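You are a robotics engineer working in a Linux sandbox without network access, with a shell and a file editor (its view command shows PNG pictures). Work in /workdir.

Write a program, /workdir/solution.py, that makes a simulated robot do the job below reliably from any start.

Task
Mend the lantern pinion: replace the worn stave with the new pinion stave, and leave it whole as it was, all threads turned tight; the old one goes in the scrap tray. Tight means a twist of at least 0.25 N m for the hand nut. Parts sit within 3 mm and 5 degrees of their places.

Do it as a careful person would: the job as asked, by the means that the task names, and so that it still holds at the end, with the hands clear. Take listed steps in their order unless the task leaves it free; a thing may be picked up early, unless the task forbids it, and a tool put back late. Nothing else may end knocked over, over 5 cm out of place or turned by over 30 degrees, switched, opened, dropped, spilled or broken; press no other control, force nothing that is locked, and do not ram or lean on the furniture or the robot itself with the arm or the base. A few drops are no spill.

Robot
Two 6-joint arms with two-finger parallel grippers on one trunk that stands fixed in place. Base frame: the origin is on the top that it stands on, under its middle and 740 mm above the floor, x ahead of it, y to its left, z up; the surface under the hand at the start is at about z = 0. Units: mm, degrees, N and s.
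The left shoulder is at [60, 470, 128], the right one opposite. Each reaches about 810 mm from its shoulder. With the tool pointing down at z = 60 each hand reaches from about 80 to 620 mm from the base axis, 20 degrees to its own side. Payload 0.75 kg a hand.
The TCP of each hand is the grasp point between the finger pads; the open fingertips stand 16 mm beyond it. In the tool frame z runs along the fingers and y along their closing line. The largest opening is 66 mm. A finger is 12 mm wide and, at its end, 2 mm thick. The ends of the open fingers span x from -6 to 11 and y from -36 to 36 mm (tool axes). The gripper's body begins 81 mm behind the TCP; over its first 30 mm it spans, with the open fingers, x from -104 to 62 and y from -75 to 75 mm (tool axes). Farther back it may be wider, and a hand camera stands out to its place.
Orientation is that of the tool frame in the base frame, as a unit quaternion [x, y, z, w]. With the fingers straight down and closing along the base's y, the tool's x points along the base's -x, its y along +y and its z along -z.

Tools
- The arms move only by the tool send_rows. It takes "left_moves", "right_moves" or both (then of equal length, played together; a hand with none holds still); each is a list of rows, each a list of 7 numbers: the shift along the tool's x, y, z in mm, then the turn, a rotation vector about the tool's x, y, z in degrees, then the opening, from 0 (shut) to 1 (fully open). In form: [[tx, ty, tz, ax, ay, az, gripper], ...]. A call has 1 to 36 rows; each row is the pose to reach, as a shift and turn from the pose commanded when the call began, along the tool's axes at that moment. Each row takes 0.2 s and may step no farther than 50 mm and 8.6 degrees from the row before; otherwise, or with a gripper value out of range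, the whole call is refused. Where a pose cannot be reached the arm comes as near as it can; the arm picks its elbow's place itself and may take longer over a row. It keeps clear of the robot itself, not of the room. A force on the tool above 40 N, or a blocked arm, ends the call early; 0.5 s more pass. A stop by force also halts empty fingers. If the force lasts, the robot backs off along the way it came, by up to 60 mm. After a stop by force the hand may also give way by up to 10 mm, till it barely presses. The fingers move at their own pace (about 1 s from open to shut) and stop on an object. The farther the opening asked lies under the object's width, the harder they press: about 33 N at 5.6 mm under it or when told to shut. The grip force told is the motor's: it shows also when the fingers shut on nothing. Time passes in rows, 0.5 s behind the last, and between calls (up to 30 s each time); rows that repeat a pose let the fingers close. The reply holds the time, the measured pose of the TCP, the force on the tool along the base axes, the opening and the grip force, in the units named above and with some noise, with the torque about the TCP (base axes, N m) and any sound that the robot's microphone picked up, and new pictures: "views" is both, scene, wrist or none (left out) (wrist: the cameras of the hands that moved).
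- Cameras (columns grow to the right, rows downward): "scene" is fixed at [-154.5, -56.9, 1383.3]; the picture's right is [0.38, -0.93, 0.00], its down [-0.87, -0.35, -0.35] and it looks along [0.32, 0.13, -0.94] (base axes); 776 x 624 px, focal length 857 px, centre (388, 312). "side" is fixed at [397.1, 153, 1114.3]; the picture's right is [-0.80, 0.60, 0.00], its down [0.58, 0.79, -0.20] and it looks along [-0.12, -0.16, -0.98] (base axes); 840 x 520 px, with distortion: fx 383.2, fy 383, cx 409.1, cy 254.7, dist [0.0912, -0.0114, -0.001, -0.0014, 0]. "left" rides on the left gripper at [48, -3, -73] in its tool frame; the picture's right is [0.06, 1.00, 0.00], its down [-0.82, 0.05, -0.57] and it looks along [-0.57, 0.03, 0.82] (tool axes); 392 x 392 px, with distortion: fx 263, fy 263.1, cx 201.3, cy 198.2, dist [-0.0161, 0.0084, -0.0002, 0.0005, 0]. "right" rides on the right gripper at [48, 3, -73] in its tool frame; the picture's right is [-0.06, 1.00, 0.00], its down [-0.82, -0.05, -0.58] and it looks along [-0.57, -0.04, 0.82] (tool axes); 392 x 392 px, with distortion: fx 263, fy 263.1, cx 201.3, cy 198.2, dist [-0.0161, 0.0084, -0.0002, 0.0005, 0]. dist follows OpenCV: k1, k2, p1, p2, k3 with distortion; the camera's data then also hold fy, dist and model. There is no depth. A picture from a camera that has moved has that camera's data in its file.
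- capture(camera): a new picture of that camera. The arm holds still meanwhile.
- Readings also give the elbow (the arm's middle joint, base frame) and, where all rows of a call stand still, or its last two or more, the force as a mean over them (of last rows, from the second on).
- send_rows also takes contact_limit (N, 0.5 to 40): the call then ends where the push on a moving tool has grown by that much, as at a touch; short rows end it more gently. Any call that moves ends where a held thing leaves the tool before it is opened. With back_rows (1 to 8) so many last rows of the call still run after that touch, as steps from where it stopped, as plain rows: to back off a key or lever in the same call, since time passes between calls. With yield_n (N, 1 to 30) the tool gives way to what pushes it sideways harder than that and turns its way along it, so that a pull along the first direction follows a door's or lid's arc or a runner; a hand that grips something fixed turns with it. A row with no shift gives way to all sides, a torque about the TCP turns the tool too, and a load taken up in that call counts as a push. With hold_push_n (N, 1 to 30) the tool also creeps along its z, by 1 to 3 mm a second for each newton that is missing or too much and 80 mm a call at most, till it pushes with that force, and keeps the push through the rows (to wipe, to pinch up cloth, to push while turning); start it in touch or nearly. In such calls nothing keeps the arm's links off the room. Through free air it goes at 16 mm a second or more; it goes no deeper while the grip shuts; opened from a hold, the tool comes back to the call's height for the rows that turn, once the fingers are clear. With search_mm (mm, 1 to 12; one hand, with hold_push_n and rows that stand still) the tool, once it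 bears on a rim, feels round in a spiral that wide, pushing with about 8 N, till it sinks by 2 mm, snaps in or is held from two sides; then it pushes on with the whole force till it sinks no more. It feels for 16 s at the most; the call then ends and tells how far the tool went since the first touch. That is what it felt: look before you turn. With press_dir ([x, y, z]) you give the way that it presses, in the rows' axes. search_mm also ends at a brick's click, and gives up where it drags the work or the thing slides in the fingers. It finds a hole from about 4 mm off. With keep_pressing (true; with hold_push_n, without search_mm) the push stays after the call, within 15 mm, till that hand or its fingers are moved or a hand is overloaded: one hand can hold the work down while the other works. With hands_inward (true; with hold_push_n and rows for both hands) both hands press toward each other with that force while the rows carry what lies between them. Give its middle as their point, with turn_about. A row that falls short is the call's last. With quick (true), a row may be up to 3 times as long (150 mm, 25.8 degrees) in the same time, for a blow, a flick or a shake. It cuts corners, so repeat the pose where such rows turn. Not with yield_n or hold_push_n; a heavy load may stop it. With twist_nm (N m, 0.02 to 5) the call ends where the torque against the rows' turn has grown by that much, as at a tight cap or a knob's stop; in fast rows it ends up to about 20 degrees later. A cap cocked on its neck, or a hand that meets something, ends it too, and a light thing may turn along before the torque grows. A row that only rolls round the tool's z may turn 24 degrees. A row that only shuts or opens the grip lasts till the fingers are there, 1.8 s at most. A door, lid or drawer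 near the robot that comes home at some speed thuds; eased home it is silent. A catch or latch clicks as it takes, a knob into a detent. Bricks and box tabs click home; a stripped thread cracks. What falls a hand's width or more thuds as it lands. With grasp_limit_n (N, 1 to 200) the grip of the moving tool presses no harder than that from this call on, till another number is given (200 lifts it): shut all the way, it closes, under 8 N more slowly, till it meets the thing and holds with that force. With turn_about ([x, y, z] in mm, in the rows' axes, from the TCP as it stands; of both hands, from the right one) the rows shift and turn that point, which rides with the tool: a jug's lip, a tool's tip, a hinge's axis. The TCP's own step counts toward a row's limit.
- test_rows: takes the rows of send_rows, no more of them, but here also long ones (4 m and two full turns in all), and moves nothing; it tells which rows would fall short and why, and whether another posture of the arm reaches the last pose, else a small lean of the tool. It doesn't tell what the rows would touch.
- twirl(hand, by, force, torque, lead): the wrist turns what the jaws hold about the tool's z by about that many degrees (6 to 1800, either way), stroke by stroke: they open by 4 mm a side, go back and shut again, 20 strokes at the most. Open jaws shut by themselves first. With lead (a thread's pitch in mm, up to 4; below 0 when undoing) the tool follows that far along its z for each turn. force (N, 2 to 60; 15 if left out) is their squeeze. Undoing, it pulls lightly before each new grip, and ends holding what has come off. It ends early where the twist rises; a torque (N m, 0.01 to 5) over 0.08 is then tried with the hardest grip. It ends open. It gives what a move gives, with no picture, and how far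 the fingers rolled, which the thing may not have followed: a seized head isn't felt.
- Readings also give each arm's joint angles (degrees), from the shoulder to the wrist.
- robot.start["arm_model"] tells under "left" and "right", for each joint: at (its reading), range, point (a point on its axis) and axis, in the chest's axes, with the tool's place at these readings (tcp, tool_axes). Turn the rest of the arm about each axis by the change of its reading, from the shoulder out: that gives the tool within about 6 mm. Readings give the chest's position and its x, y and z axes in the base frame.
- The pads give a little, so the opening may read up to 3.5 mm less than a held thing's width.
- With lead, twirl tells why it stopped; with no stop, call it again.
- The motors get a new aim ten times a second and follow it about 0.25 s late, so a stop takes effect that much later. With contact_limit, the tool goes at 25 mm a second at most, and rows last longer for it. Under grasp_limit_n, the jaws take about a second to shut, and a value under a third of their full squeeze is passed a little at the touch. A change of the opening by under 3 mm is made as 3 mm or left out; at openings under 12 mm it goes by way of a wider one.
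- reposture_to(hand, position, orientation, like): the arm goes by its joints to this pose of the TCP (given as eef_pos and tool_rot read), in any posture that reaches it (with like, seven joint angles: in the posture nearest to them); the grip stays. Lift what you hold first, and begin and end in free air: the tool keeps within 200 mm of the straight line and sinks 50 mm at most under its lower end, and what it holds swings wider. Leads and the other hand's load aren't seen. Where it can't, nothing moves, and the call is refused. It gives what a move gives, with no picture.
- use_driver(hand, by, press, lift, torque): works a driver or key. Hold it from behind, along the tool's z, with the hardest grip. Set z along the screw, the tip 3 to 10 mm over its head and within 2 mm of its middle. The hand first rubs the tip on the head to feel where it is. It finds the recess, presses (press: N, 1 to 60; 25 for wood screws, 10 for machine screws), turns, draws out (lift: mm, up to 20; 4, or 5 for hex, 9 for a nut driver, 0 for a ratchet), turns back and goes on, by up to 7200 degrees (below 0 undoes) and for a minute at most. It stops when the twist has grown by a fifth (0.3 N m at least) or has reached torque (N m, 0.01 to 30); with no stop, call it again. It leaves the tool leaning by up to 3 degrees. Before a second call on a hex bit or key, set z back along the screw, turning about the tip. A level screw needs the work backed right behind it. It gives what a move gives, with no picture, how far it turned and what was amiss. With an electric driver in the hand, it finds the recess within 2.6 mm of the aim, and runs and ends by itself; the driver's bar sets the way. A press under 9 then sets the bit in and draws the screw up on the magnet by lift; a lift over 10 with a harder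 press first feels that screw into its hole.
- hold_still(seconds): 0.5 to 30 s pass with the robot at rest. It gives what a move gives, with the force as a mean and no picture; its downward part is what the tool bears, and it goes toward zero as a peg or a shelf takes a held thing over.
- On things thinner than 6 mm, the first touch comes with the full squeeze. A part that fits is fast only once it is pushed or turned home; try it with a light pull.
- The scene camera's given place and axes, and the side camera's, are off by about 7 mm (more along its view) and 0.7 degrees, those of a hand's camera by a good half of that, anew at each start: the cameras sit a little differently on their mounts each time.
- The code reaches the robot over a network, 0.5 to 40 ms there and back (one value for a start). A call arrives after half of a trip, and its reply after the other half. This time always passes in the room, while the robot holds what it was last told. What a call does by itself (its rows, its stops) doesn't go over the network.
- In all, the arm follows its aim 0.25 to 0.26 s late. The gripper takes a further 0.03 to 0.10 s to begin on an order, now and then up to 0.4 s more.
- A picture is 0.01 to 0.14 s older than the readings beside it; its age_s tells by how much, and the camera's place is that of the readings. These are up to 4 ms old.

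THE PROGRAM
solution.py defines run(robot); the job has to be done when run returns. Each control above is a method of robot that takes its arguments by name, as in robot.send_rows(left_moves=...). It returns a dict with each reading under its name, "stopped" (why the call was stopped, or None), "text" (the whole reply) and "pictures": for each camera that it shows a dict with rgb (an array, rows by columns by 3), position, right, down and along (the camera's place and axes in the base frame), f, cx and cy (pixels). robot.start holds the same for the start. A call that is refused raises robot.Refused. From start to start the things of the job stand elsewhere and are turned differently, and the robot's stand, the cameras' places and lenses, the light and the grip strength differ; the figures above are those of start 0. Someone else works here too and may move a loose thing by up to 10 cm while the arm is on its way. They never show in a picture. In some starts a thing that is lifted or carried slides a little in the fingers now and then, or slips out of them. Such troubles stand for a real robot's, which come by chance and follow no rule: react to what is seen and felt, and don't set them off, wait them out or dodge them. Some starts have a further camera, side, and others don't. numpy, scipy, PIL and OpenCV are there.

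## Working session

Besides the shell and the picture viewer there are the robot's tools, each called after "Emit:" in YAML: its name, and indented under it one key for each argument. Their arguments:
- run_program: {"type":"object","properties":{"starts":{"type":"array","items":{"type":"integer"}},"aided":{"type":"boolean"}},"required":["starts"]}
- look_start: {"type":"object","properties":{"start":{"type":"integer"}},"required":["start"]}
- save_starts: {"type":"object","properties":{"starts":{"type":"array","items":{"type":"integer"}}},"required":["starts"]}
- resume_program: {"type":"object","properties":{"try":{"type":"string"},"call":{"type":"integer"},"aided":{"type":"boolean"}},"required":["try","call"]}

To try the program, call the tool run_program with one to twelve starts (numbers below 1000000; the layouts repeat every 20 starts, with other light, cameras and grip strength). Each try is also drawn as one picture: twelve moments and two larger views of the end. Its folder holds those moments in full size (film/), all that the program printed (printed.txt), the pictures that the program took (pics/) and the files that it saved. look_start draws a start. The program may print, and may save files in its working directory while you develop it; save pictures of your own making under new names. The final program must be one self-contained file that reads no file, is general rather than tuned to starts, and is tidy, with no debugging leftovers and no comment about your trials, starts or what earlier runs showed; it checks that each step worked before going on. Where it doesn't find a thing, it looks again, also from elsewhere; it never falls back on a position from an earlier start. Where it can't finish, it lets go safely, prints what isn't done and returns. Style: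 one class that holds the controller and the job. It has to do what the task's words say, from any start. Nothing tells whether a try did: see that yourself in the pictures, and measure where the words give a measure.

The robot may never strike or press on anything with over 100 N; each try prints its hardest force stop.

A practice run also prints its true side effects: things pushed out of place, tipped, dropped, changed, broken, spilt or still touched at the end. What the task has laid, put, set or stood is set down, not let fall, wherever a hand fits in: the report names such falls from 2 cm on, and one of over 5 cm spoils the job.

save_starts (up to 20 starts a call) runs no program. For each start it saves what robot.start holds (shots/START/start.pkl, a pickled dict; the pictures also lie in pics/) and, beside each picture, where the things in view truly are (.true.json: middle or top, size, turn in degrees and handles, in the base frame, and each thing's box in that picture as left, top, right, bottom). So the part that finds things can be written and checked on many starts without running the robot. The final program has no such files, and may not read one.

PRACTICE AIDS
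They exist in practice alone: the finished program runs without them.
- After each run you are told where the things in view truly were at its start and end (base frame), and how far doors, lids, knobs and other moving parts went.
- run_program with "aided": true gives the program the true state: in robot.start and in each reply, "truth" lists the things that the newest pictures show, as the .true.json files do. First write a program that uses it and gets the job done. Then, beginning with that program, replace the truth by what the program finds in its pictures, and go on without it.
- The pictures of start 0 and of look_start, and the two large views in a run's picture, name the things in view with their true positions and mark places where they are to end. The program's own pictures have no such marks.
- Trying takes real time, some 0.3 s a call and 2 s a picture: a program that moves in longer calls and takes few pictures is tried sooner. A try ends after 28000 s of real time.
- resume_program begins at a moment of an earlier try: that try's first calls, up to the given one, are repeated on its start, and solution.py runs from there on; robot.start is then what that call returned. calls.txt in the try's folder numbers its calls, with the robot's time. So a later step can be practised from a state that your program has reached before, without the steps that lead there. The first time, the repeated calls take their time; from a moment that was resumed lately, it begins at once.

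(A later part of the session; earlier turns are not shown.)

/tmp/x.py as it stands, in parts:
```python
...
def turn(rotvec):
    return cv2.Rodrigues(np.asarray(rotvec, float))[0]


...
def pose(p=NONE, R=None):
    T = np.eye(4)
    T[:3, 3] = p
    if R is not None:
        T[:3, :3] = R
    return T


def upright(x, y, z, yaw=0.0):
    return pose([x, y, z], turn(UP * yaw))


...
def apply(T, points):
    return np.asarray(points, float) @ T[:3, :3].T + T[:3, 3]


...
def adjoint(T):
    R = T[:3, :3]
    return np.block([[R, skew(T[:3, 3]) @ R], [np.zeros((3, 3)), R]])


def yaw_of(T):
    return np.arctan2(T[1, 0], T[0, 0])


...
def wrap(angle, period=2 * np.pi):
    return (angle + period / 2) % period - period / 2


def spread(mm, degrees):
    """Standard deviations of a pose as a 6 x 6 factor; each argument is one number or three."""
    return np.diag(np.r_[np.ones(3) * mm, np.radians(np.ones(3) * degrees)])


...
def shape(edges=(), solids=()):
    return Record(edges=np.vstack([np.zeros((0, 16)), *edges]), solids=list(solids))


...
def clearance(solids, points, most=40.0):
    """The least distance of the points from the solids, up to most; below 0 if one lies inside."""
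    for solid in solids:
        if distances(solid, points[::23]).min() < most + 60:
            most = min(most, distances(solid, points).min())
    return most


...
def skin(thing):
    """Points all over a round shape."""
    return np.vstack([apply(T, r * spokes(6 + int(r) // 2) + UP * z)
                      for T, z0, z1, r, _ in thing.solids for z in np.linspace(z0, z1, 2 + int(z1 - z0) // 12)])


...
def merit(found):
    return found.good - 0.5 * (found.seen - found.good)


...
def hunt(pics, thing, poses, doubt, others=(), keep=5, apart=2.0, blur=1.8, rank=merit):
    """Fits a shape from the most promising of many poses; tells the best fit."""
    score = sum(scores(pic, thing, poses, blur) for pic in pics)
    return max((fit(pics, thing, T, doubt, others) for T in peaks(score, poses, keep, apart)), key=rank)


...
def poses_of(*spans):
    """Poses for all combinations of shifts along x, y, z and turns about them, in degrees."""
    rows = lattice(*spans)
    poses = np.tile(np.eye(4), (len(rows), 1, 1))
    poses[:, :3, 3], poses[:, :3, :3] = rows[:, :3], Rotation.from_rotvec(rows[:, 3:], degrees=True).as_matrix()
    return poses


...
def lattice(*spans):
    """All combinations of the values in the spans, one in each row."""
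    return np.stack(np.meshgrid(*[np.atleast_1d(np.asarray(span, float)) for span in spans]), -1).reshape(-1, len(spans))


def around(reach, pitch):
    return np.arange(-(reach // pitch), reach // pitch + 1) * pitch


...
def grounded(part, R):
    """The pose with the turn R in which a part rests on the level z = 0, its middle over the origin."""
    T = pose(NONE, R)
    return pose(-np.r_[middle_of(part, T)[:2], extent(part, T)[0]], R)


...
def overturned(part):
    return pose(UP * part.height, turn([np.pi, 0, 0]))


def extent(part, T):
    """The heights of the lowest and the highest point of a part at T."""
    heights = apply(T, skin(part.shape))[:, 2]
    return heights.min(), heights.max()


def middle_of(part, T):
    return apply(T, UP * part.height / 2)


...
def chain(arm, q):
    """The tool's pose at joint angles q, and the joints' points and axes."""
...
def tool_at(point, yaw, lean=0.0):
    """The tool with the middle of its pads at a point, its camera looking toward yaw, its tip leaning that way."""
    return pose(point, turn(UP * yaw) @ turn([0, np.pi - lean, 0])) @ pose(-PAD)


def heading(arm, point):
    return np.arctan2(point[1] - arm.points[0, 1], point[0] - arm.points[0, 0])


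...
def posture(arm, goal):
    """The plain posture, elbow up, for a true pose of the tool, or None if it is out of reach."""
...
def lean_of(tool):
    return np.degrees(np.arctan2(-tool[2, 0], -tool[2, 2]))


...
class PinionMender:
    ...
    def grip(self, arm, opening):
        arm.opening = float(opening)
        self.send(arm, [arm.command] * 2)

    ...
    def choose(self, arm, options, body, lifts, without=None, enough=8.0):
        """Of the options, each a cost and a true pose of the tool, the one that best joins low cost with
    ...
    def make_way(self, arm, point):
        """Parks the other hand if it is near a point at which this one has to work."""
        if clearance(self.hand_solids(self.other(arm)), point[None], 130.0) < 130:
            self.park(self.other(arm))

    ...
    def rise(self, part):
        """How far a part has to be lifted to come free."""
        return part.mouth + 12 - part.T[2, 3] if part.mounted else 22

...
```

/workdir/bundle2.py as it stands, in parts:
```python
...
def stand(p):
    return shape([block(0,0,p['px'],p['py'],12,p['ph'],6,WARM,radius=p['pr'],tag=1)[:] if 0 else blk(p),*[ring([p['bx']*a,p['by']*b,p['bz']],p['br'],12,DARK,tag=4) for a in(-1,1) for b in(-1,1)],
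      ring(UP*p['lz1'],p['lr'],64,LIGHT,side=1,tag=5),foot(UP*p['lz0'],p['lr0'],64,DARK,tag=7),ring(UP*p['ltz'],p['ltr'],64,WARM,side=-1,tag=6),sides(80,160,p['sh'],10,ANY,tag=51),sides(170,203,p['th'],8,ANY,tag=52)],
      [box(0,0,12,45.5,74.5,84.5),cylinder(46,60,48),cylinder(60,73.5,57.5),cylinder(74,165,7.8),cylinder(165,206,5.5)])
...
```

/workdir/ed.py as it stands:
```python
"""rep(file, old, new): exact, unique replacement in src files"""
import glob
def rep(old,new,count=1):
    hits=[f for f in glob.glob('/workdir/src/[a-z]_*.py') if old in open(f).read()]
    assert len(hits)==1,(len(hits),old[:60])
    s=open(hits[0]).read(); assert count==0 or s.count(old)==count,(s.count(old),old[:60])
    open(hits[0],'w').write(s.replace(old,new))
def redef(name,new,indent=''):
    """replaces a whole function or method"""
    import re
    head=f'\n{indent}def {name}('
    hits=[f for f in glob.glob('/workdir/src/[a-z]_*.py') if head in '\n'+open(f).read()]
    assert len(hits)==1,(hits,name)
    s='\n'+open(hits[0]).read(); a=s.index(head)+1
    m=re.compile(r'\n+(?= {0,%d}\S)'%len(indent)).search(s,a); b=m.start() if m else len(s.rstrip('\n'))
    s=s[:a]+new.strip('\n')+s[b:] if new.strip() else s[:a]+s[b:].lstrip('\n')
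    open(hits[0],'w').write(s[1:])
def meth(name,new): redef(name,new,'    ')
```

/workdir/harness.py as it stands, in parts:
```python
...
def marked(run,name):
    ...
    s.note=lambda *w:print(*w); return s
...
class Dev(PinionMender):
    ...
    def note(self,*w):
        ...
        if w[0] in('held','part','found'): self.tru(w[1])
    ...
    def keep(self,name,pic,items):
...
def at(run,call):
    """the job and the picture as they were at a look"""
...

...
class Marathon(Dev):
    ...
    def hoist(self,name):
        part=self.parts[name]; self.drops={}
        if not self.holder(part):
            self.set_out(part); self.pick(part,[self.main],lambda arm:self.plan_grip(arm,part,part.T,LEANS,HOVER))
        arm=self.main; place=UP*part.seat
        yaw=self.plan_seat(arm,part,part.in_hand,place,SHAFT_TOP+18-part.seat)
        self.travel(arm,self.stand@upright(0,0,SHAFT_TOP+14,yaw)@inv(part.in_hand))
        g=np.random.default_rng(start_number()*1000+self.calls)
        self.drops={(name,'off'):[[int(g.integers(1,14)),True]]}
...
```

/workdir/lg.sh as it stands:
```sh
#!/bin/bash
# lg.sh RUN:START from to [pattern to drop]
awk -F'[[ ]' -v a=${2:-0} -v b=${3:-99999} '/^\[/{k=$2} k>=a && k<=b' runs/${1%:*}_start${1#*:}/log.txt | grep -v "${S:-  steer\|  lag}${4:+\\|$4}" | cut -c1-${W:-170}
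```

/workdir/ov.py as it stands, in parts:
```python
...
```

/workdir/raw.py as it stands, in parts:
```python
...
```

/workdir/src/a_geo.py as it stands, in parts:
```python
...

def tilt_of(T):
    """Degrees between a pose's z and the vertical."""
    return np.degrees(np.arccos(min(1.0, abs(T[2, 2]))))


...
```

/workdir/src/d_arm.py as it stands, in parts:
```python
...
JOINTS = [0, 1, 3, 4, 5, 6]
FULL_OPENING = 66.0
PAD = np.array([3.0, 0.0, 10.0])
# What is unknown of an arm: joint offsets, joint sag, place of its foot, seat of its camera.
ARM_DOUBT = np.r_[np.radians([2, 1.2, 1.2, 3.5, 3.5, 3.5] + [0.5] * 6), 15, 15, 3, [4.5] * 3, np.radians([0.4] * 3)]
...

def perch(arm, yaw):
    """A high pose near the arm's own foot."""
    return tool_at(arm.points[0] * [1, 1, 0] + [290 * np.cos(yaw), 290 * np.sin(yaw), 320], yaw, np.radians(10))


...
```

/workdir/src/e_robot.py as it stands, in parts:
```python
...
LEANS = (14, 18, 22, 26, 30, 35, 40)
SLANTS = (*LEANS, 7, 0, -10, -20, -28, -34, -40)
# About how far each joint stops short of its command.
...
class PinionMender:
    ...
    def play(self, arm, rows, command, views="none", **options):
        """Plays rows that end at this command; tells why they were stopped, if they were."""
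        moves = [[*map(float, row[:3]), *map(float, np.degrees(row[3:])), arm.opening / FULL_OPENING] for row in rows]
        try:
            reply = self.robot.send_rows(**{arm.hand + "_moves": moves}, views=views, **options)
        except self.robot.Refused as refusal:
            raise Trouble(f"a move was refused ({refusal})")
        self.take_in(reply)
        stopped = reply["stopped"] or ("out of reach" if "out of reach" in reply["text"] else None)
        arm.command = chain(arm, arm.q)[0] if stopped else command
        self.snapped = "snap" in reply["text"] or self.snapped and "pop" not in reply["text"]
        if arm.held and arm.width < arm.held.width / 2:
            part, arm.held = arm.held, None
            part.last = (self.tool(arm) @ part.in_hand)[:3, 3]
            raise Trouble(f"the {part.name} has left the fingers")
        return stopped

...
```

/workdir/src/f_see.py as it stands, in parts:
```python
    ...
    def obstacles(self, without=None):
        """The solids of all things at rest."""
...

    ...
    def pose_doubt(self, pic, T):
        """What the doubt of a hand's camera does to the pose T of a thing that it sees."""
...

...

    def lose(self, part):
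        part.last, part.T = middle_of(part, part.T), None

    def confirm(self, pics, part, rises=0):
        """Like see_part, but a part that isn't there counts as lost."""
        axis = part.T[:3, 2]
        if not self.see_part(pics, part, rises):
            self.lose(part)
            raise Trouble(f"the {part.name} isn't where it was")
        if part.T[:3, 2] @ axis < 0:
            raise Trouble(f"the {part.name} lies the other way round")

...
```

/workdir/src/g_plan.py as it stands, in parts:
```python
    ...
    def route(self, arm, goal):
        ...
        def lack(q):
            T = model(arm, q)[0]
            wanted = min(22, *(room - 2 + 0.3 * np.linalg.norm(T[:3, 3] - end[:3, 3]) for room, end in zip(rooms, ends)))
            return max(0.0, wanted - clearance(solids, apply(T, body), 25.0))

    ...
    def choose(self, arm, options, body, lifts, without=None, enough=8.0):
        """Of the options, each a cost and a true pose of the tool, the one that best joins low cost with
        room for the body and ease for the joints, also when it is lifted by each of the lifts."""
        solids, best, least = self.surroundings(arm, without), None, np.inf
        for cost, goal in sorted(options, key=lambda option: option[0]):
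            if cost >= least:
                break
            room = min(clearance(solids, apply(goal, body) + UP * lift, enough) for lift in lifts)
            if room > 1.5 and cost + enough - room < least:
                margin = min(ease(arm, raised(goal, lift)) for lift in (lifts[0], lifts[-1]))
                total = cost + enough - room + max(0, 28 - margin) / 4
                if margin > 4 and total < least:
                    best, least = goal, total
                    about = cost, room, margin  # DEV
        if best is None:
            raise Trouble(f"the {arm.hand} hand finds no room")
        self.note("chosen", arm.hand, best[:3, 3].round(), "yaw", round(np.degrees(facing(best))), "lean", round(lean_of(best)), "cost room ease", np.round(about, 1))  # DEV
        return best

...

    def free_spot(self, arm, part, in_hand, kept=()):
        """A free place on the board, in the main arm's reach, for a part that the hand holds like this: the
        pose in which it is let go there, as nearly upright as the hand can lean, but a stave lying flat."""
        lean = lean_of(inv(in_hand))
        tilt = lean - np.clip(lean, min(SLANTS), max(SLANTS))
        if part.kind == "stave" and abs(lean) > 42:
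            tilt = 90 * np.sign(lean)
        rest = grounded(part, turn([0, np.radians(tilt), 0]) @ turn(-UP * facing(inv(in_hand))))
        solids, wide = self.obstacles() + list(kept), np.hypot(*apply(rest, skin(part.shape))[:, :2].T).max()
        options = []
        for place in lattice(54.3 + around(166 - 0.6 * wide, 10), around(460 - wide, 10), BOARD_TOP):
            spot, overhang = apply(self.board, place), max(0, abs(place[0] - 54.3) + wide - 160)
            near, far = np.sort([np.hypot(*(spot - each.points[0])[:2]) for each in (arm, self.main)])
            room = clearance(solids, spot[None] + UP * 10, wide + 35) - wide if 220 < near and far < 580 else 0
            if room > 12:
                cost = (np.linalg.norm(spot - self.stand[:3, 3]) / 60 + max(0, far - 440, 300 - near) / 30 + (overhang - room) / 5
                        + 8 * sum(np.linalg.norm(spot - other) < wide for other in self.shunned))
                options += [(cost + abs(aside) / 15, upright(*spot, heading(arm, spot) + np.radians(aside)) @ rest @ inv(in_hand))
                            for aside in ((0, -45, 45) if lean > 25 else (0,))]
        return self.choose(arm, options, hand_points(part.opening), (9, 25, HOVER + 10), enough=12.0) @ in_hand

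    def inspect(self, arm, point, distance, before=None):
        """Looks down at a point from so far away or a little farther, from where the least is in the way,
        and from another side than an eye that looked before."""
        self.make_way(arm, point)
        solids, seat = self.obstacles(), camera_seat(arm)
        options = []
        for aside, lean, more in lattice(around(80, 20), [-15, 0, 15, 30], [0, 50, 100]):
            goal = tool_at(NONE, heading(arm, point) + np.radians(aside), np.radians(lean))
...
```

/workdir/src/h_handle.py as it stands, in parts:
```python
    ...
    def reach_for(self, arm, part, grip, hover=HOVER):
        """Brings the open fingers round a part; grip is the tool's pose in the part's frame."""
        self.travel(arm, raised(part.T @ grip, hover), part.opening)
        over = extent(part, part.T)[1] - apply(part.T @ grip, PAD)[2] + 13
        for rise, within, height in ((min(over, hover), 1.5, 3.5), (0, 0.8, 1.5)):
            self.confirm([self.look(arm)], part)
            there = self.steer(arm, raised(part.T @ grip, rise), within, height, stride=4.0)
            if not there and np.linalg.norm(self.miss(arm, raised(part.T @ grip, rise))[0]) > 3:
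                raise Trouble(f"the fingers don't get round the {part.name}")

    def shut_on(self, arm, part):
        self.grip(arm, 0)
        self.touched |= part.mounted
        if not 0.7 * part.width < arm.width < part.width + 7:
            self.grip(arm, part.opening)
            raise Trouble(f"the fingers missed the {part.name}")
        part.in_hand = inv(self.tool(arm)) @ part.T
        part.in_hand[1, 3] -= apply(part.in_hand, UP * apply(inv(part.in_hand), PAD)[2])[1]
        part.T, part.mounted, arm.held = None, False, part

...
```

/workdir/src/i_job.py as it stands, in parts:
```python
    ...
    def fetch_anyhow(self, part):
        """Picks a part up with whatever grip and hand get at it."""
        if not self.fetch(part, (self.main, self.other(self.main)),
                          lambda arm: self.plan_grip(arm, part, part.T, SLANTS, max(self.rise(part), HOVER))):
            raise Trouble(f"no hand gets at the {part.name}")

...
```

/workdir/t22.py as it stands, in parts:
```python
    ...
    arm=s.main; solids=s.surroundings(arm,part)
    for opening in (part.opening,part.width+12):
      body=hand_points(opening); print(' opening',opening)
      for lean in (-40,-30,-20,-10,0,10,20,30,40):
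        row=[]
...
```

View /workdir/view/m.png

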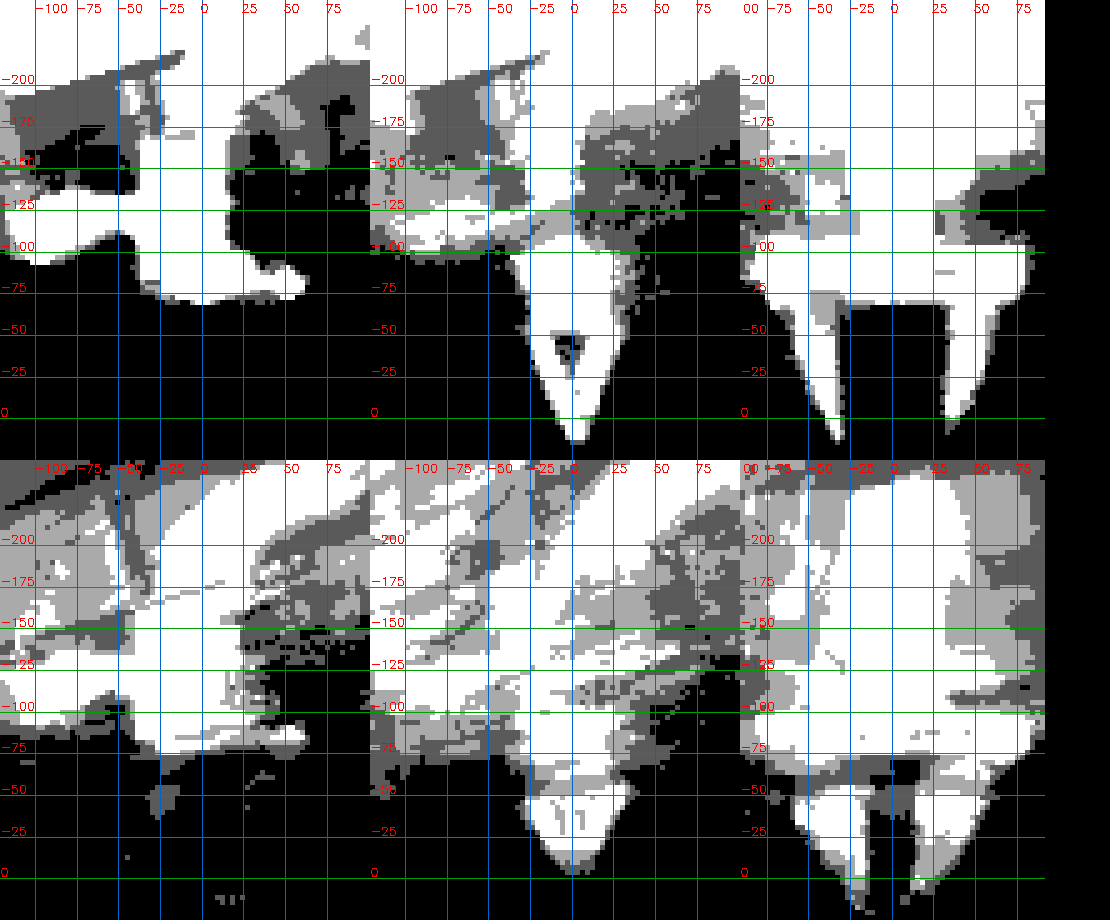

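```bash
cd /workdir && cp -r src old/src_030 && python3 - <<'EOF'
from ed import *
redef('hand_points','''
# The gripper's body as boxes from corner to corner: rail, camera, mount, motor and wrist.
BODY = np.array([[[-39, -78, -107], [30, 78, -70]], [[30, -17, -95], [64, 17, -69]], [[-118, -28, -140], [-39, 28, -90]],
                 [[-44, -30, -175], [24, 30, -107]], [[-45, -45, -230], [45, 45, -175]]])


def hand_points(width):
    """Points all over the gripper at this opening, in the tool's frame."""
    points = []
    for back in (0, 4, 8, 13, 18, 24, 30, 38, 46, 54, 62, 70, 78):
        xs = np.linspace(-2 - 0.37 * back, 8 + min(0.3 * back, 22), 3 + back // 12)
        ys = width / 2 + np.linspace(0.05 * back, 2.5 + 0.44 * back, 2 + back // 20)
        points += [[x, side * y, 16 - back] for x in xs for y in ys for side in (1, -1)]
    for low, high in BODY:
        grid = lattice(*[np.linspace(a, b, 2 + (b - a) // 14) for a, b in zip(low, high)])
        points += list(grid[((grid == low) | (grid == high)).any(1)])
    return np.array(points, float)
''')
redef('hand_shape','''
def hand_shape(width):
    """The gripper as solids, in the tool's frame."""
    solids = [box(*(low + high)[:2] / 2, low[2], high[2], *(high - low)[:2] / 2) for low, high in BODY]
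    for near, far in ((0, 8), (8, 18), (18, 32), (32, 52), (52, 70), (70, 86)):
        solids += [box(3 - 0.05 * far, side * (width / 2 + 1.25 + 0.22 * far), 16 - far, 16 - near, 5 + 0.32 * far, 1.25 + 0.22 * far)
                   for side in (1, -1)]
    return shape([], solids)
''')
EOF
sed -i 's/(-40,-30,-20,-10,0,10,20,30,40)/(-40,-30,-20,-10,0,10,20,30,40,50)/; s/for opening in (part.opening,part.width+12)/for opening in (part.opening,)/' t22.py; python3 t22.py t9; python3 -c "
from harness import *
print(len(hand_points(40)))"
```

```text
030_start123 thread cap [ 232.99 -140.92   22.48] [0.11 0.99 0.  ] yaw 84.0 axis yaw 84.0
 opening 44
   -40   .   .   .   .   .   x   .   .   .   .   .   .   .   .   .   .   .   .   .   .   .   .   .   .
   -30   .   .   .   .   .   x   7   .   .   .   .   .   .   .   .   .   .   .   .   .   .   .   .   .
   -20   .   .   .   .   .   5   7   2   .   .   .   .   .   .   .   .   .   .   .   .   .   .   .   .
   -10   .   .   .   .   .   3   6   .   .   .   .   .   .   .   .   .   .   .   .   .   .   .   .   .
    30   .   .   .   .   .   .   .   .   .   .   .   .   .   .   .   .   .   x   7   2   .   .   .   .
    40   .   .   .   .   .   .   .   .   .   .   .   .   .   .   .   .   .   x   3   2   .   .   .   .
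    50   .   .   .   .   .   .   .   .   .   .   .   .   .   .   .   .   .   4   .   2   .   .   .   .
       180 165 150 135 120 105 -90 -75 -60 -45 -30 -15   0  15  30  45  60  75  90 105 120 135 150 165
030_start137 thread cap [ 262.79 -139.65   23.52] [-0.58  0.4  -0.71] yaw -35.0 axis yaw 145.0
 opening 44
   -20   .   .   .   .   .   .   4   .   .   .   .   .   .   .   .   .   .   .   .   .   .   .   .   .
    30   .   .   .   .   .   .   .   .   .   .   .   .   .   .   .   .   .   .   6   .   .   .   .   .
    40   .   .   .   .   .   .   .   .   .   .   .   .   .   .   .   .   .   .   5   .   .   .   .   .
       180 165 150 135 120 105 -90 -75 -60 -45 -30 -15   0  15  30  45  60  75  90 105 120 135 150 165
030_start132 hand nut [ 242.95 -154.62   21.43] [0. 0. 1.] yaw 55.0 axis yaw 0.0
 opening 56
   -20   .   .   .   .   .   .   3   .   .   .   .   .   .   .   .   .   .   .   .   .   .   .   .   .
   -10   .   .   .   .   .   .   6   8   .   .   .   .   .   .   .   .   .   .   .   .   .   .   .   .
     0   .   .   .   .   .   .   2   5   .   .   .   .   .   .   .   .   .   .   .   .   .   .   .   .
    20   .   .   .   .   .   .   .   .   .   .   .   .   .   .   .   .   .   .   3   3   3   .   .   .
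    30   .   .   .   .   .   .   .   .   .   .   .   .   .   .   .   .   .   .   .   3   .   .   .   .
       180 165 150 135 120 105 -90 -75 -60 -45 -30 -15   0  15  30  45  60  75  90 105 120 135 150 165
030_start120 hand nut [ 313.01 -205.21   28.77] [-0.83  0.56  0.  ] yaw -124.0 axis yaw 146.0
 opening 56
   -40   .   .   .   x   x   3   3   .   .   .   .   .   .   .   6   .   .   .   .   .   .   .   .   .
   -30   .   .   .   x   x   2   2   .   .   .   .   .   .   2   6   .   .   .   .   .   .   .   .   .
   -20   .   .   .   x   3   3   3   .   .   .   .   .   .   .   6   .   .   .   .   .   .   .   .   .
   -10   .   .   .   x   7   7   7   .   .   .   .   .   .   .   6   9   9   .   .   .   .   .   .   .
     0   .   .   .   x   9   9   9   2   .   .   .   .   .   .   .   9   9   .   .   .   .   .   .   .
    10   .   .   6   x   9   9   9   9   3   .   .   .   .   .   .   5   5   5   5   .   .   .   .   .
    20   .   .   6   x   9   9   9   9   3   .   .   .   .   .   .   4   4   3   4   .   .   .   .   .
    30   .   2   6   x   2   6   2   2   3   .   .   .   .   .   .   x   x   2   2   .   .   .   .   .
    40   .   .   6   .   .   .   .   .   .   .   .   .   .   .   .   x   x   2   3   .   .   .   .   .
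    50   .   .   .   .   .   .   .   .   .   .   .   .   .   .   .   x   5   3   5   .   .   .   .   .
       180 165 150 135 120 105 -90 -75 -60 -45 -30 -15   0  15  30  45  60  75  90 105 120 135 150 165
030_start129 hand nut [ 273.83 -152.05   28.7 ] [0.67 0.75 0.  ] yaw 138.0 axis yaw 48.0
 opening 56
   -20   .   .   .   .   .   5   3   3   .   .   .   .   .   .   .   .   .   .   .   .   .   .   .   .
   -10   .   .   .   .   .   2   2   .   .   .   .   .   .   .   .   .   .   .   .   .   .   .   .   .
    20   .   .   .   .   .   .   .   .   .   .   .   .   .   .   .   .   .   4   5   .   .   .   .   .
    30   .   .   .   .   .   .   .   .   .   .   .   .   .   .   .   .   .   6   2   .   .   .   .   .
    40   .   .   .   .   .   .   .   .   .   .   .   .   .   .   .   .   .   .   2   .   .   .   .   .
       180 165 150 135 120 105 -90 -75 -60 -45 -30 -15   0  15  30  45  60  75  90 105 120 135 150 165
1300
```

```bash
cd /workdir && ./lg.sh 030:120 446 480 "spy|lag" | cut -c1-200 | head -60; grep SAID runs/030_start120/log.txt | tail -3 | cut -c1-300
```

```text
[446 619s] look right 126 128 moved [0.17 0.11 0.28] strain 0.7
[446 619s] spy hand nut False 103 109 credit [0.93 0.9 ] [  -0.    -0.     1.   304.3 -195.5   12.2]
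[446 619s] spy hand nut False 37 110 credit [0.23 0.2 ] [  -1.     0.1   -0.   304.4 -196.1   28.2]
[446 619s] spy hand nut False 61 152 credit [0.26 0.58] [  -0.1    0.1   -1.   311.9 -197.8   29.7]
[446 619s] found hand nut False [   0.     0.     1.   304.3 -195.5   12.2]
      true [306.0, -195.0, 21.0] yaw 21.0 tilt 0
[446 619s] MARK 10 call 446
[446 619s] chosen right [ 304. -198.   33.] yaw 82 lean 30 cost room ease [ 3.7  4.3 14.6]
[446 619s] route right [ 304. -198.   78.] [ 0 25  1] [0. 0.] [39. 20.] 3
[448 628s] look right 252 333 moved [0.23 0.43 0.23] strain 1.1
[448 628s] part hand nut 27 36 [22.5, 0.0] [ 0.1  0.  -0. ] [ 0.  -0.1  2.4] [ 304.4 -195.4   12.2]
      true [306.0, -195.0, 21.0] yaw 21.0 tilt 0
[457 635s] look right 82 166 moved [0. 0. 0.] strain 0.5
[457 635s] part hand nut 14 19 [11.5, -0.5] [ 6.7 -3.8 -0.1] [ -0.  -0. -20.] [ 312.1 -196.2   12.1]
      true [306.0, -195.0, 21.0] yaw 21.0 tilt 0
[472 647s] TROUBLE the fingers don't get round the hand nut
[472 647s] MARK t4 call 472
[608 792s] SAID send_rows {'views': 'none'} stops so far: 1, the hardest at 51 N
[610 798s] SAID send_rows {'views': 'none'} stops so far: 1, the hardest at 51 N
[612 807s] SAID send_rows {'views': 'none'} stops so far: 1, the hardest at 51 N
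```

```bash
cd /workdir && grep -E "^\[(45[7-9]|46[0-9]|47[0-2]) " runs/030_start120/log.txt | cut -c1-150; grep -E "SAID" runs/030_start120/log.txt | grep -v "stops so far: 1, the hardest at 51 N$" | tail -3 | cut -c1-400; python3 ov.py 030:120 446,448,457,473:520 4 0.45 "part|spy"
```

```text
[457 635s] look right 82 166 moved [0. 0. 0.] strain 0.5
[457 635s] part hand nut 14 19 [11.5, -0.5] [ 6.7 -3.8 -0.1] [ -0.  -0. -20.] [ 312.1 -196.2   12.1]
[457 635s]   steer [  8.    0.4 -22. ] [  0.   -0.  -19.5] [ 2.1 -1.2  6.1] [-0.47 -0.83 -0.39 -0.01  0.43 -0.3 ]
[458 636s]   steer [  2.7  -1.  -22.2] [ -0.2   0.1 -16.1] [ 1.1 -1.1  6. ] [-0.4  -0.82 -0.31  0.59  0.28 -0.83]
[459 637s]   steer [  0.6   0.6 -19.9] [  0.   -0.5 -12.8] [6.5 2.5 3.1] [-0.67 -0.31 -0.6   0.38  0.84 -0.91]
[460 638s]   steer [ -0.5  -1.2 -17.3] [-0.  -0.2 -9.4] [4.1 1.6 4.7] [-0.48 -0.42 -0.73  0.19  0.67 -0.66]
[461 638s]   steer [  0.3   0.1 -12.3] [ 0.1 -0.3 -5.9] [6.6 1.4 3.3] [-0.46 -0.36 -0.62  0.05  0.58 -0.43]
[462 640s]   steer [ 0.3 -0.6 -9.8] [-0.2 -0.2 -3.1] [3.8 0.9 5.1] [-0.51 -0.55 -0.62  0.52  0.68 -1.05]
[463 640s]   steer [-1.8 -1.3 -9.3] [-0.8  0.3 -1.4] [ 4.3  0.2 11.4] [-0.64 -0.96 -0.7   1.14  0.5  -1.62]
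[464 641s]   steer [-1.4 -1.9 -9. ] [-0.4  0.6 -0.9] [ 6.3  1.8 10.5] [-0.45 -0.71 -0.86  1.27  0.13 -1.87]
[465 642s]   steer [-0.7 -0.7 -8.9] [-0.3  0.4 -0.4] [10.   6.3  9.8] [-0.51 -0.58 -1.06  1.01  0.39 -1.54]
[466 642s]   steer [-1.7 -1.5 -9.4] [-0.8  1.  -0.4] [ 8.3  6.4 14.9] [-0.49 -1.2  -1.15  1.06  0.3  -1.61]
[467 643s]   steer [-0.1  1.  -8. ] [-0.1  0.6 -0.3] [ 1.7 -0.3 12.4] [-0.46 -1.16 -0.93  0.48  0.07 -1.16]
[468 644s]   steer [-0.3 -0.  -8.4] [-0.4  0.7 -0.4] [ 1.7 -1.  16.7] [-0.56 -1.8  -1.06  0.12  0.58 -0.83]
[469 644s]   steer [-1.5 -2.  -8.8] [-0.9  1.1 -0.3] [ 0.7 -1.6 22.1] [-0.35 -2.32 -1.13  0.12  0.19 -0.66]
[470 645s]   steer [-1.2 -0.6 -8.2] [-0.5  0.9 -0.1] [-1.2 -1.5 22.4] [-0.25 -2.26 -0.93  0.4  -0.48 -0.85]
[471 646s]   steer [-1.3 -1.3 -8.5] [-0.8  1.  -0.4] [-3.3 -3.8 24. ] [-0.23 -2.78 -1.12  0.16 -0.29 -0.92]
[472 647s]   steer [-1.6 -1.6 -8.6] [-1.   0.9 -0.4] [-5.  -4.5 30.9] [-0.29 -3.3  -1.15  0.79 -0.37 -1.45]
[472 647s] TROUBLE the fingers don't get round the hand nut
[472 647s] MARK t4 call 472
[472 647s]   steer [ 0.  0. 35.] [0. 0. 0.] [-5.  -4.5 30.9] [-0.29 -3.3  -1.15  0.79 -0.37 -1.45]
[43 98s] SAID send_rows {'views': 'none'} heard: pop
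[519 683s] SAID send_rows {'views': 'none'} stops so far: 1, the hardest at 51 N | stopped in row 1 (right hand): the force on the tool passed its limit at 51 N (the readings are from after the stop); the commanded pose is now the measured oneTraceback (most recent call last):
  File "/workdir/ov.py", line 5, in <module>
    if ':' in sel: a,b=sel.split(':'); fs=[f for f in fs if int(a)<=int(f.split('/')[-1][:4])<=int(b)]
                                                            ~~~^^^
ValueError: invalid literal for int() with base 10: '446,448,457,473'
```

View /workdir/view/m.png

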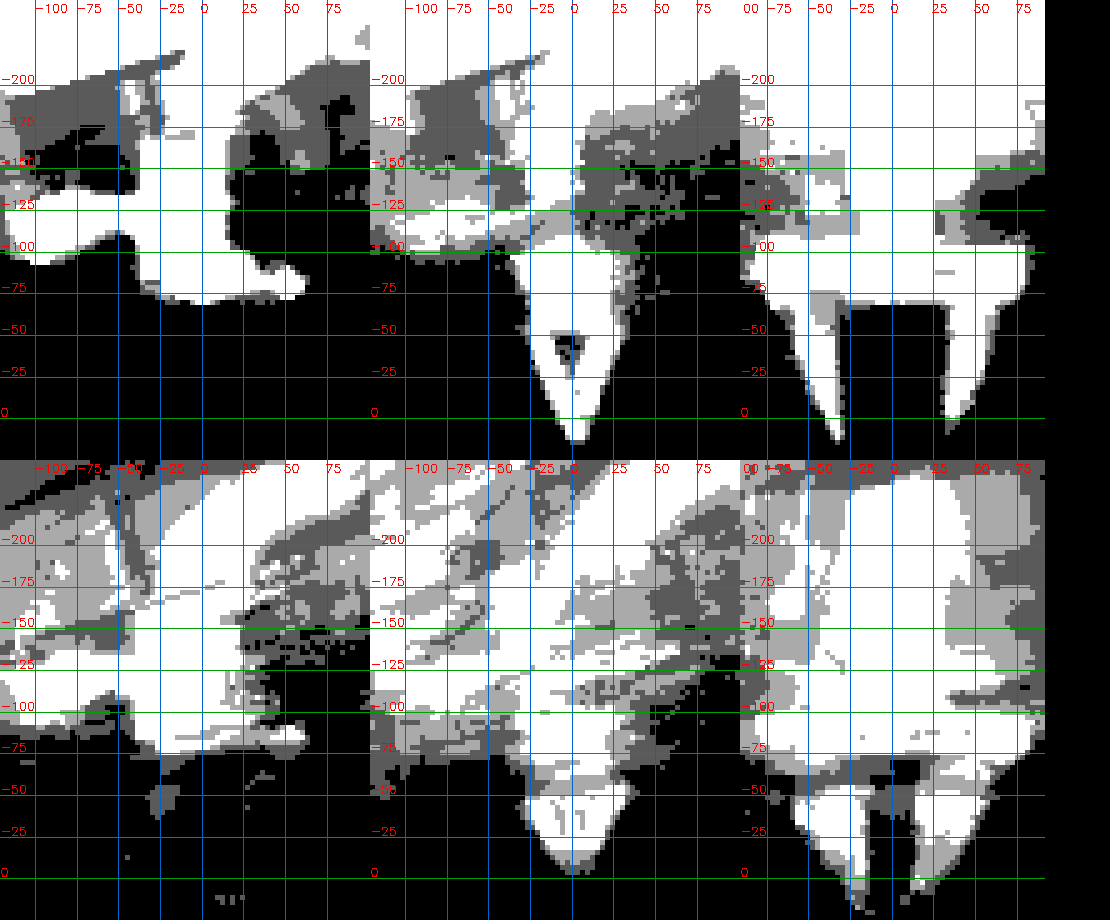

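```bash
cd /workdir && python3 raw.py 028:59 205 222 2>/dev/null | cut -c1-170 | tail -12; grep -B2 -A1 "has left" runs/029_start110/log.txt runs/029_start116/log.txt runs/028_start59/log.txt | grep -v INJ | grep SAID | cut -c1-400
```

```text
211 302.5 l 1 [-0.7 -0.  -2.9  0.   0.   0.   0. ] pos [293.3  17.2 227.4] F [ -5.5  11.  -11.6] M [-0.31, -0.11, -0.01] w 33.9 32.7 
212 303.3 l 1 [-0.7 -0.  -2.9  0.   0.   0.   0. ] pos [293.1  17.7 229.9] F [ -6.2   9.5 -10.8] M [-0.36, -0.07, -0.01] w 33.9 32.9 
213 304.0 l 1 [-1.1  0.1 -2.8  0.   0.   0.   0. ] pos [293.1  17.7 234.9] F [ -6.2  11.1 -11.1] M [-0.34, -0.12, 0.0] w 33.9 33.1 
214 304.8 l 1 [-1.2  0.  -2.8 -0.   0.4  0.   0. ] pos [292.5  18.6 242.8] F [ -8.3  15.4 -12.5] M [-0.36, -0.07, -0.06] w 33.9 33.0 
215 305.5 l 1 [0. 0. 0. 0. 0. 0. 0.] pos [292.5  18.6 243.2] F [ -8.6  14.8 -12.5] M [-0.33, -0.1, -0.04] w 33.9 33.3 
216 311.6 l 28 [289.6 181.5 110.8 -14.1  -2.8 -56.9   0. ] pos [365.  108.  218.8] F [-5.9  6.2 -4.9] M [-0.17, -0.31, 0.08] w 0.0 24.2 stopped in row 11 (left hand): the
217 312.8 l 3 [0. 0. 0. 0. 0. 0. 0.] pos [365.  108.  218.9] F [-4.6  5.  -5. ] M [-0.18, -0.29, 0.07] w 0.0 23.8 
218 314.1 l 2 [0.  0.  0.  0.  0.  0.  0.3] pos [365.2 107.8 218.8] F [ 5.5 -5.3  4.6] M [0.26, 0.31, -0.05] w 19.9 0.1 
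219 315.0 l 1 [-1.2 -0.1 -4.8  0.   0.   0.   0.3] pos [364.4 108.9 218.8] F [-8.3  8.3 -9.4] M [-0.35, -0.25, 0.02] w 19.9 0.2 
220 315.7 l 1 [-1.6 -0.  -4.8  0.   0.   0.   0.3] pos [364.9 108.3 227.5] F [-9.4 11.1 -8.3] M [-0.3, -0.22, 0.02] w 19.9 0.1 
221 316.5 l 1 [-1.2 -0.1 -4.8  0.   0.   0.   0.3] pos [364.5 108.4 232.2] F [-9.6 11.4 -9.2] M [-0.34, -0.2, -0.03] w 19.9 0.0 
222 317.2 l 1 [-1.3 -0.1 -4.8  0.   0.   0.   0.3] pos [364.6 108.4 240.2] F [-11.7  11.8  -9.6] M [-0.28, -0.2, 0.0] w 19.9 0.1 
runs/029_start110/log.txt-[181 317s] SAID send_rows {'views': 'none'} stopped in row 1 (right hand): the held thing left the tool; the commanded pose is now the measured one
runs/029_start110/log.txt-[459 614s] SAID send_rows {'views': 'none'} heard: thud, thud
runs/029_start116/log.txt-[285 436s] SAID send_rows {'views': 'none'} stopped in row 1 (right hand): the held thing left the tool; the commanded pose is now the measured one
runs/028_start59/log.txt-[216 306s] SAID send_rows {'views': 'none'} heard: thud | stopped in row 11 (left hand): the held thing left the tool; the commanded pose is now the measured one
runs/028_start59/log.txt-[602 768s] SAID send_rows {'views': 'none'} stopped in row 4 (left hand): the held thing left the tool; the commanded pose is now the measured one
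```

```bash
cd /workdir && python3 - <<'EOF'
from ed import *
rep("SLANTS = (*LEANS, 7, 0, -10, -20, -28, -34, -40)","SLANTS = (*LEANS, 47, 54, 7, 0, -10, -20, -28, -34, -40)")
rep("if arm.held and arm.width < arm.held.width / 2:",
    'if arm.held and ("left the tool" in str(stopped) or arm.width < min(arm.held.width, arm.held.height) / 3):')
rep('''def perch(arm, yaw):''','''def forearm_room(arm, q, solids):
    """How far the forearm keeps from the solids, up to 25 mm."""
    points = chain(arm, q)[1]
    return clearance(solids, np.linspace(points[2], points[4], 100), 25.0 + FOREARM) - FOREARM


def perch(arm, yaw):''')
rep("FULL_OPENING = 66.0\n","FULL_OPENING = 66.0\nFOREARM = 35.0\n")
rep("return max(0.0, wanted - clearance(solids, apply(T, body), 25.0))",
    "return max(0.0, wanted - min(clearance(solids, apply(T, body), 25.0), forearm_room(arm, q, solids)))")
rep("if margin > 4 and total < least:","if margin > 4 and total < least and forearm_room(arm, posture(arm, goal), solids) > 20:")
meth('plan_grip','''
    def plan_grip(self, arm, part, T, leans, rise, askew=0):
        """The best grip on a part at T that lets it be lifted by rise, as the tool's pose in the part's frame.
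        It is liked best if it is square and if the hand, with the part upright in it, has the first of the
        leans; it may be askew by so many degrees."""
        self.make_way(arm, middle_of(part, T))
        yaws, backs, lowest = yaw_of(T) + np.radians(part.squares), [0], -np.inf
        if T[2, 2] < 0.9:
            leans, lowest = (leans[0], *SLANTS), extent(part, T)[0] + 10
        if tilt_of(T) > 20:
            yaws, backs = axis_yaw(T) + np.array([0, np.pi]), np.arange(0, max(1, part.grip - 15), 12)
        options = []
        for yaw, lean, back, off in lattice(yaws, leans, backs, around(min(askew, 180 / len(yaws)), 15)):
            point = np.maximum(apply(T, UP * (part.grip - back)), [-np.inf, -np.inf, lowest])
            cost = abs(lean_of(inv(T) @ tool_at(point, yaw, np.radians(lean))) - leans[0]) / 8 + back / 3 + abs(off) / 3
            yaw += np.radians(off)
            aside = abs(np.degrees(wrap(yaw - heading(arm, point))))
            options += [(cost + aside / 20, tool_at(point, yaw, np.radians(lean)))] * int(aside < 170)
        return inv(T) @ self.choose(arm, options, hand_points(part.opening), (0, 15, rise), part)
''')
rep('''def tilt_of(T):''','''def axis_yaw(T):
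    """The way in which a pose's z leans."""
    return np.arctan2(T[1, 2], T[0, 2])


def tilt_of(T):''')
rep("lambda arm: self.plan_grip(arm, part, part.T, SLANTS, max(self.rise(part), HOVER))):",
    "lambda arm: self.plan_grip(arm, part, part.T, SLANTS, max(self.rise(part), HOVER), askew)):")
rep('''        """Picks a part up with whatever grip and hand get at it."""
''','''        """Picks a part up with whatever grip and hand get at it."""
        askew = 0 if part.mounted else 15 if part.kind == "stave" else 90
''')
meth('free_spot','''
    def free_spot(self, arm, part, in_hand, kept=()):
        """A free place on the board, in the main arm's reach, for a part that the hand holds like this: the
        pose in which it is let go there. If the hand can't lean far enough to stand it up, it is laid on its
        side, with room for the grip that can. A stave is rather laid than stood."""
        leans = np.arange(min(SLANTS), max(SLANTS) + 1)
        turns = [tool_at(NONE, 0, lean) @ in_hand for lean in np.radians(leans)]
        tilts = np.degrees(np.arccos(np.clip([T[2, 2] for T in turns], -1, 1)))
        aim = min((90, 0) if part.kind == "stave" else (0, 90, 180), key=lambda aim: max(np.abs(tilts - aim).min(), 22))
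        best = (np.abs(tilts - aim) + np.abs(leans) / 20).argmin()
        rest = grounded(part, turns[best][:3, :3] if tilts[best] > 6 else turn(UP * yaw_of(turns[best])))
        body, asides = hand_points(part.opening), (0, -45, 45, -90, 90)
        if aim:
            after = tool_at(apply(rest, UP * part.grip), axis_yaw(rest), np.radians(min(SLANTS)))
            body, asides = np.vstack([body, apply(in_hand @ inv(rest) @ after, body)]), (-60, 60, -90, 90, -120, 120)
        solids, wide = self.obstacles() + list(kept), np.hypot(*apply(rest, skin(part.shape))[:, :2].T).max()
        options = []
        for place in lattice(54.3 + around(166 - 0.6 * wide, 10), around(460 - wide, 10), BOARD_TOP):
            spot, overhang = apply(self.board, place), max(0, abs(place[0] - 54.3) + wide - 160)
            near, far = np.sort([np.hypot(*(spot - each.points[0])[:2]) for each in (arm, self.main)])
            room = clearance(solids, spot[None] + UP * 10, wide + 35) - wide if 220 < near and far < 580 else 0
            if room > 12:
                cost = (np.linalg.norm(spot - self.stand[:3, 3]) / 60 + max(0, far - 440, 300 - near) / 30 + (overhang - room) / 5
                        + 8 * sum(np.linalg.norm(spot - other) < wide for other in self.shunned))
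                options += [(cost + abs(aside) / 15, upright(*spot, heading(arm, spot) + np.radians(aside)) @ rest @ inv(in_hand))
                            for aside in asides]
        return self.choose(arm, options, body, (9, 25, HOVER + 10), enough=12.0) @ in_hand
''')
rep("if not 0.7 * part.width < arm.width < part.width + 7:\n            self.grip(arm, part.opening)\n            raise Trouble(f\"the fingers missed the {part.name}\")",
    "least = 0.7 * part.width if tilt_of(part.T) < 20 else 0.5 * min(part.width, part.height)\n        if not least < arm.width < part.width + 8:\n            self.grip(arm, part.opening)\n            self.miss_part(part, f\"the fingers missed the {part.name}\")")
rep("                raise Trouble(f\"the fingers don't get round the {part.name}\")","                self.miss_part(part, f\"the fingers don't get round the {part.name}\")")
rep('''    def lose(self, part):
        part.last, part.T = middle_of(part, part.T), None
''','''    def lose(self, part, why):
        """Gives up a part's place, so that it is looked for anew."""
        part.last, part.T = middle_of(part, part.T), None
        raise Trouble(why)
''')
rep('''            self.lose(part)
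            raise Trouble(f"the {part.name} isn't where it was")''','''            self.lose(part, f"the {part.name} isn't where it was")''')
rep("self.miss_part(","self.lose(",0)
EOF
grep -n "lose(" src/*.py
```

```text
src/f_see.py:115:    def lose(self, part, why):
src/f_see.py:124:            self.lose(part, f"the {part.name} isn't where it was")
src/h_handle.py:11:                self.lose(part, f"the fingers don't get round the {part.name}")
src/h_handle.py:19:            self.lose(part, f"the fingers missed the {part.name}")
```

```bash
cd /workdir && python3 - <<'EOF'
from ed import *
meth('see_part','''
    def see_part(self, pics, part, rises=0):
        """Sharpens the pose of a part that should rest about where it is thought to, or higher by one of the
        rises; tells whether it does. A loose part may also lean on something or be the other way up."""
        lying, solids = tilt_of(part.T) > 20, self.obstacles(part)
        spins = around(30, 6) if part.period == 60 else around(12, 4) if lying else 0
        if part.mounted:
            guesses = [(0, part.T, 0, spins, spread([0.4, 0.4, 1.5], [0.3, 0.3, 4]))]
        else:
            level, leaning, shifts = spread([2, 2, 0.2], [0.3, 0.3, 4]), spread([2, 2, 1.5], [8, 8, 4]), around(8, 2)
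            guesses = [(0, part.T, 0, 0, level), (5, part.T, shifts, spins, level), (17, part.T, shifts, spins, leaning)]
            guesses += [(17, part.T @ overturned(part), shifts, spins, level)] * (part.kind in ("cap", "nut"))
        fits = []
        for handicap, T, shifts, turns, doubt in guesses:
            rest = pose(NONE, T[:3, :3])
            doubt = adjoint(inv(rest)) @ doubt
            if not pics[-1].sure or not part.mounted:
                doubt = np.c_[doubt, self.pose_doubt(pics[-1], T)]
            found = hunt(pics, part.shape, pose(T[:3, 3]) @ poses_of(shifts, shifts, rises, 0, 0, turns) @ rest, doubt, solids)
            fits.append((merit(found) - handicap, found, rest))
        _, found, rest = max(fits, key=lambda each: each[0])
        self.note("part", part.name, found.good, found.seen, [each[0] for each in fits], gap(part.T, found.T)[:3].round(1), np.degrees(gap(part.T, found.T)[3:]).round(1), found.T[:3, 3].round(1))  # DEV
        for pic in pics:  # DEV
            self.keep("part", pic, [(part.shape, found.T, solids)])  # DEV
        if found.good < 12 or found.share < 0.48:
            return not part.mounted and fits[0][1].seen < 25
        place = np.r_[part.T[:2, 3], found.T[2, 3]] if part.mounted else found.T[:3, 3]
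        part.T = upright(*place, yaw_of(found.T @ inv(rest)) if part.period or lying else 0) @ rest
        return True
''')
EOF
cat > t23.py <<'EOF'
from harness import *
for run,call,name in (('030_start120',457,'hand nut'),('030_start121',415,'hand nut'),('030_start121',439,'hand nut'),('030_start135',471,'hand nut')):
    s,pic=at(run,call); s.keep=lambda *a:None; t=time.time(); print(s.see_part([pic],s.parts[name]),time.time()-t)
for run,mk,name in (('030_start123','t2','thread cap'),('030_start137','t2','thread cap'),('030_start132','t3','hand nut'),('030_start120','t8','hand nut'),('030_start129','t9','hand nut'),('030_start122','t2','thread cap'),('030_start121','t5','hand nut')):
    s=marked(run,mk); part=s.parts[name]; s.make_way=lambda *a:None; arm=s.main
    if part.T is None: print(run,'held'); in_hand=part.in_hand
    else:
        print(run,part.T[:3,2:].T.ravel()); t=time.time()
        in_hand=inv(s.plan_grip(arm,part,part.T,SLANTS,HOVER,90)); print('  ',time.time()-t); part.T=None
    for k in range(3):
        t=time.time(); T=s.free_spot(arm,part,in_hand,s.kept); print('   spot',T[:3,2:].T.ravel(),time.time()-t)
        if T[2,2]>.9: break
        tilt=min((90,180),key=lambda a:abs(a-np.degrees(np.arccos(T[2,2]))))
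        part.T=pose(T[:3,3]*[1,1,0]+UP*12)@grounded(part,turn(UP*axis_yaw(T))@turn([0,np.radians(tilt),0])@turn(UP*np.radians(part.period/2)))
        in_hand=inv(s.plan_grip(arm,part,part.T,SLANTS,HOVER,90)); part.T=None
EOF
python3 t23.py
```

```text
part hand nut 14 19 [0.0, 6.5, -6.5, -5.5] [ 6.7 -3.8 -0.1] [ -0.  -0. -20.] [ 312.1 -196.2   12.1]
True 0.5936827659606934
part hand nut 50 108 [21.0, 16.0, 19.0, -15.5] [ 0.5 -0.6 -1. ] [-0.   0.1  1.7] [ 157.1 -259.3   -2.1]
False 0.6515676975250244
part hand nut 44 105 [13.5, 12.0, 13.0, -3.5] [ 0.5 -0.1 -0.1] [ 0.  -0.   0.2] [ 155.8 -258.7   -1.4]
False 0.6502015590667725
part hand nut 89 120 [20.5, 18.5, 56.5, 23.5] [ 2.4 -0.3 -3.1] [  2.8 -21.2   1.2] [ 352.4 -218.7   33.3]
True 0.6321749687194824
030_start123 [   0.11    0.99    0.    231.91 -150.86   22.48]
chosen right [ 233. -142.   33.] yaw 84 lean 26 cost room ease [13.8  6.9 10.8]
   1.3908514976501465
chosen right [ 205. -211.   33.] yaw 121 lean 26 cost room ease [ 0.3 12.  31.9]
   spot [  -0.51    0.86    0.    209.51 -218.89   22.55] 5.112881183624268
chosen right [ 205. -211.   28.] yaw 121 lean -40 cost room ease [ 7.6  6.7 39.5]
chosen right [ 269. -182.   32.] yaw 9 lean 50 cost room ease [-1.6 12.  32.1]
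   spot [  -0.     -0.      1.    274.51 -180.67   12.  ] 11.858800172805786
030_start137 [  -0.58    0.4    -0.71  268.61 -143.67   30.59]
chosen right [ 262. -141.   33.] yaw 85 lean 26 cost room ease [39.7  3.7 11.9]
   7.198991298675537
chosen right [ 226. -257.   32.] yaw 113 lean 54 cost room ease [ 1.6 12.  29.7]
   spot [  -0.82    0.35   -0.46  232.33 -255.44   28.94] 5.929437875747681
chosen right [ 223. -252.   28.] yaw 157 lean -40 cost room ease [ 9.8  6.7 41.1]
chosen right [ 269. -183.   32.] yaw 8 lean 50 cost room ease [-1.6 12.  31.6]
   spot [  -0.     -0.      1.    274.6  -182.22   12.  ] 8.710906982421875
030_start132 [   0.      0.      1.    242.95 -154.62   12.43]
chosen right [ 243. -155.   34.] yaw 115 lean 18 cost room ease [ 3.3  4.1 30.9]
   0.9036469459533691
chosen right [ 201. -180.   33.] yaw 64 lean 18 cost room ease [-4.3 12.  16.5]
   spot [  -0.     -0.      1.    201.24 -180.09   12.  ] 3.0475165843963623
030_start120 [  -0.83    0.56    0.    320.46 -210.25   28.77]
chosen right [ 310. -202.   39.] yaw -49 lean 30 cost room ease [19.   2.3 49.6]
   1.8876478672027588
chosen right [ 218. -250.   38.] yaw -7 lean 30 cost room ease [ 1.6 12.  33.4]
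   spot [  -0.99   -0.15   -0.    231.66 -249.08   28.32] 2.2436342239379883
chosen right [ 223. -250.   37.] yaw 8 lean 54 cost room ease [ 8.4  8.  24.8]
chosen right [ 320. -368.   29.] yaw 21 lean -36 cost room ease [-0.5 12.  30.7]
   spot [   0.     -0.      1.    312.43 -370.66   12.  ] 3.761164903640747
030_start129 [   0.67    0.75    0.    267.84 -158.77   28.7 ]
chosen right [ 275. -152.   39.] yaw 78 lean 22 cost room ease [23.4  5.1 17.6]
   2.4913508892059326
chosen right [ 466. -358.   39.] yaw -44 lean 22 cost room ease [ 2.9 12.  38.3]
   spot [   0.27   -0.96    0.    463.26 -347.96   28.32] 5.57572078704834
chosen right [ 466. -358.   34.] yaw -74 lean -40 cost room ease [ 9.   8.  40.5]
chosen right [ 200. -189.   32.] yaw 18 lean 50 cost room ease [-1.3 12.  34.6]
   spot [  -0.      0.      1.    205.42 -187.03   12.  ] 7.474607467651367
030_start122 held
chosen right [ 225. -262.   33.] yaw 112 lean 40 cost room ease [ 1.9 12.  33.3]
   spot [  -0.38    0.93   -0.01  227.23 -267.68   22.7 ] 6.7817466259002686
chosen right [ 224. -259.   28.] yaw 112 lean -40 cost room ease [ 7.6  6.7 42.2]
chosen right [ 268. -179.   32.] yaw 9 lean 50 cost room ease [-1.6 12.  31.2]
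   spot [   0.      0.      1.    273.29 -178.31   12.  ] 7.913752794265747
030_start121 held
chosen right [ 233. -192.   35.] yaw 58 lean 15 cost room ease [-4.3 12.  19.1]
   spot [  -0.     -0.      1.    233.05 -192.04   12.  ] 2.5297794342041016
```

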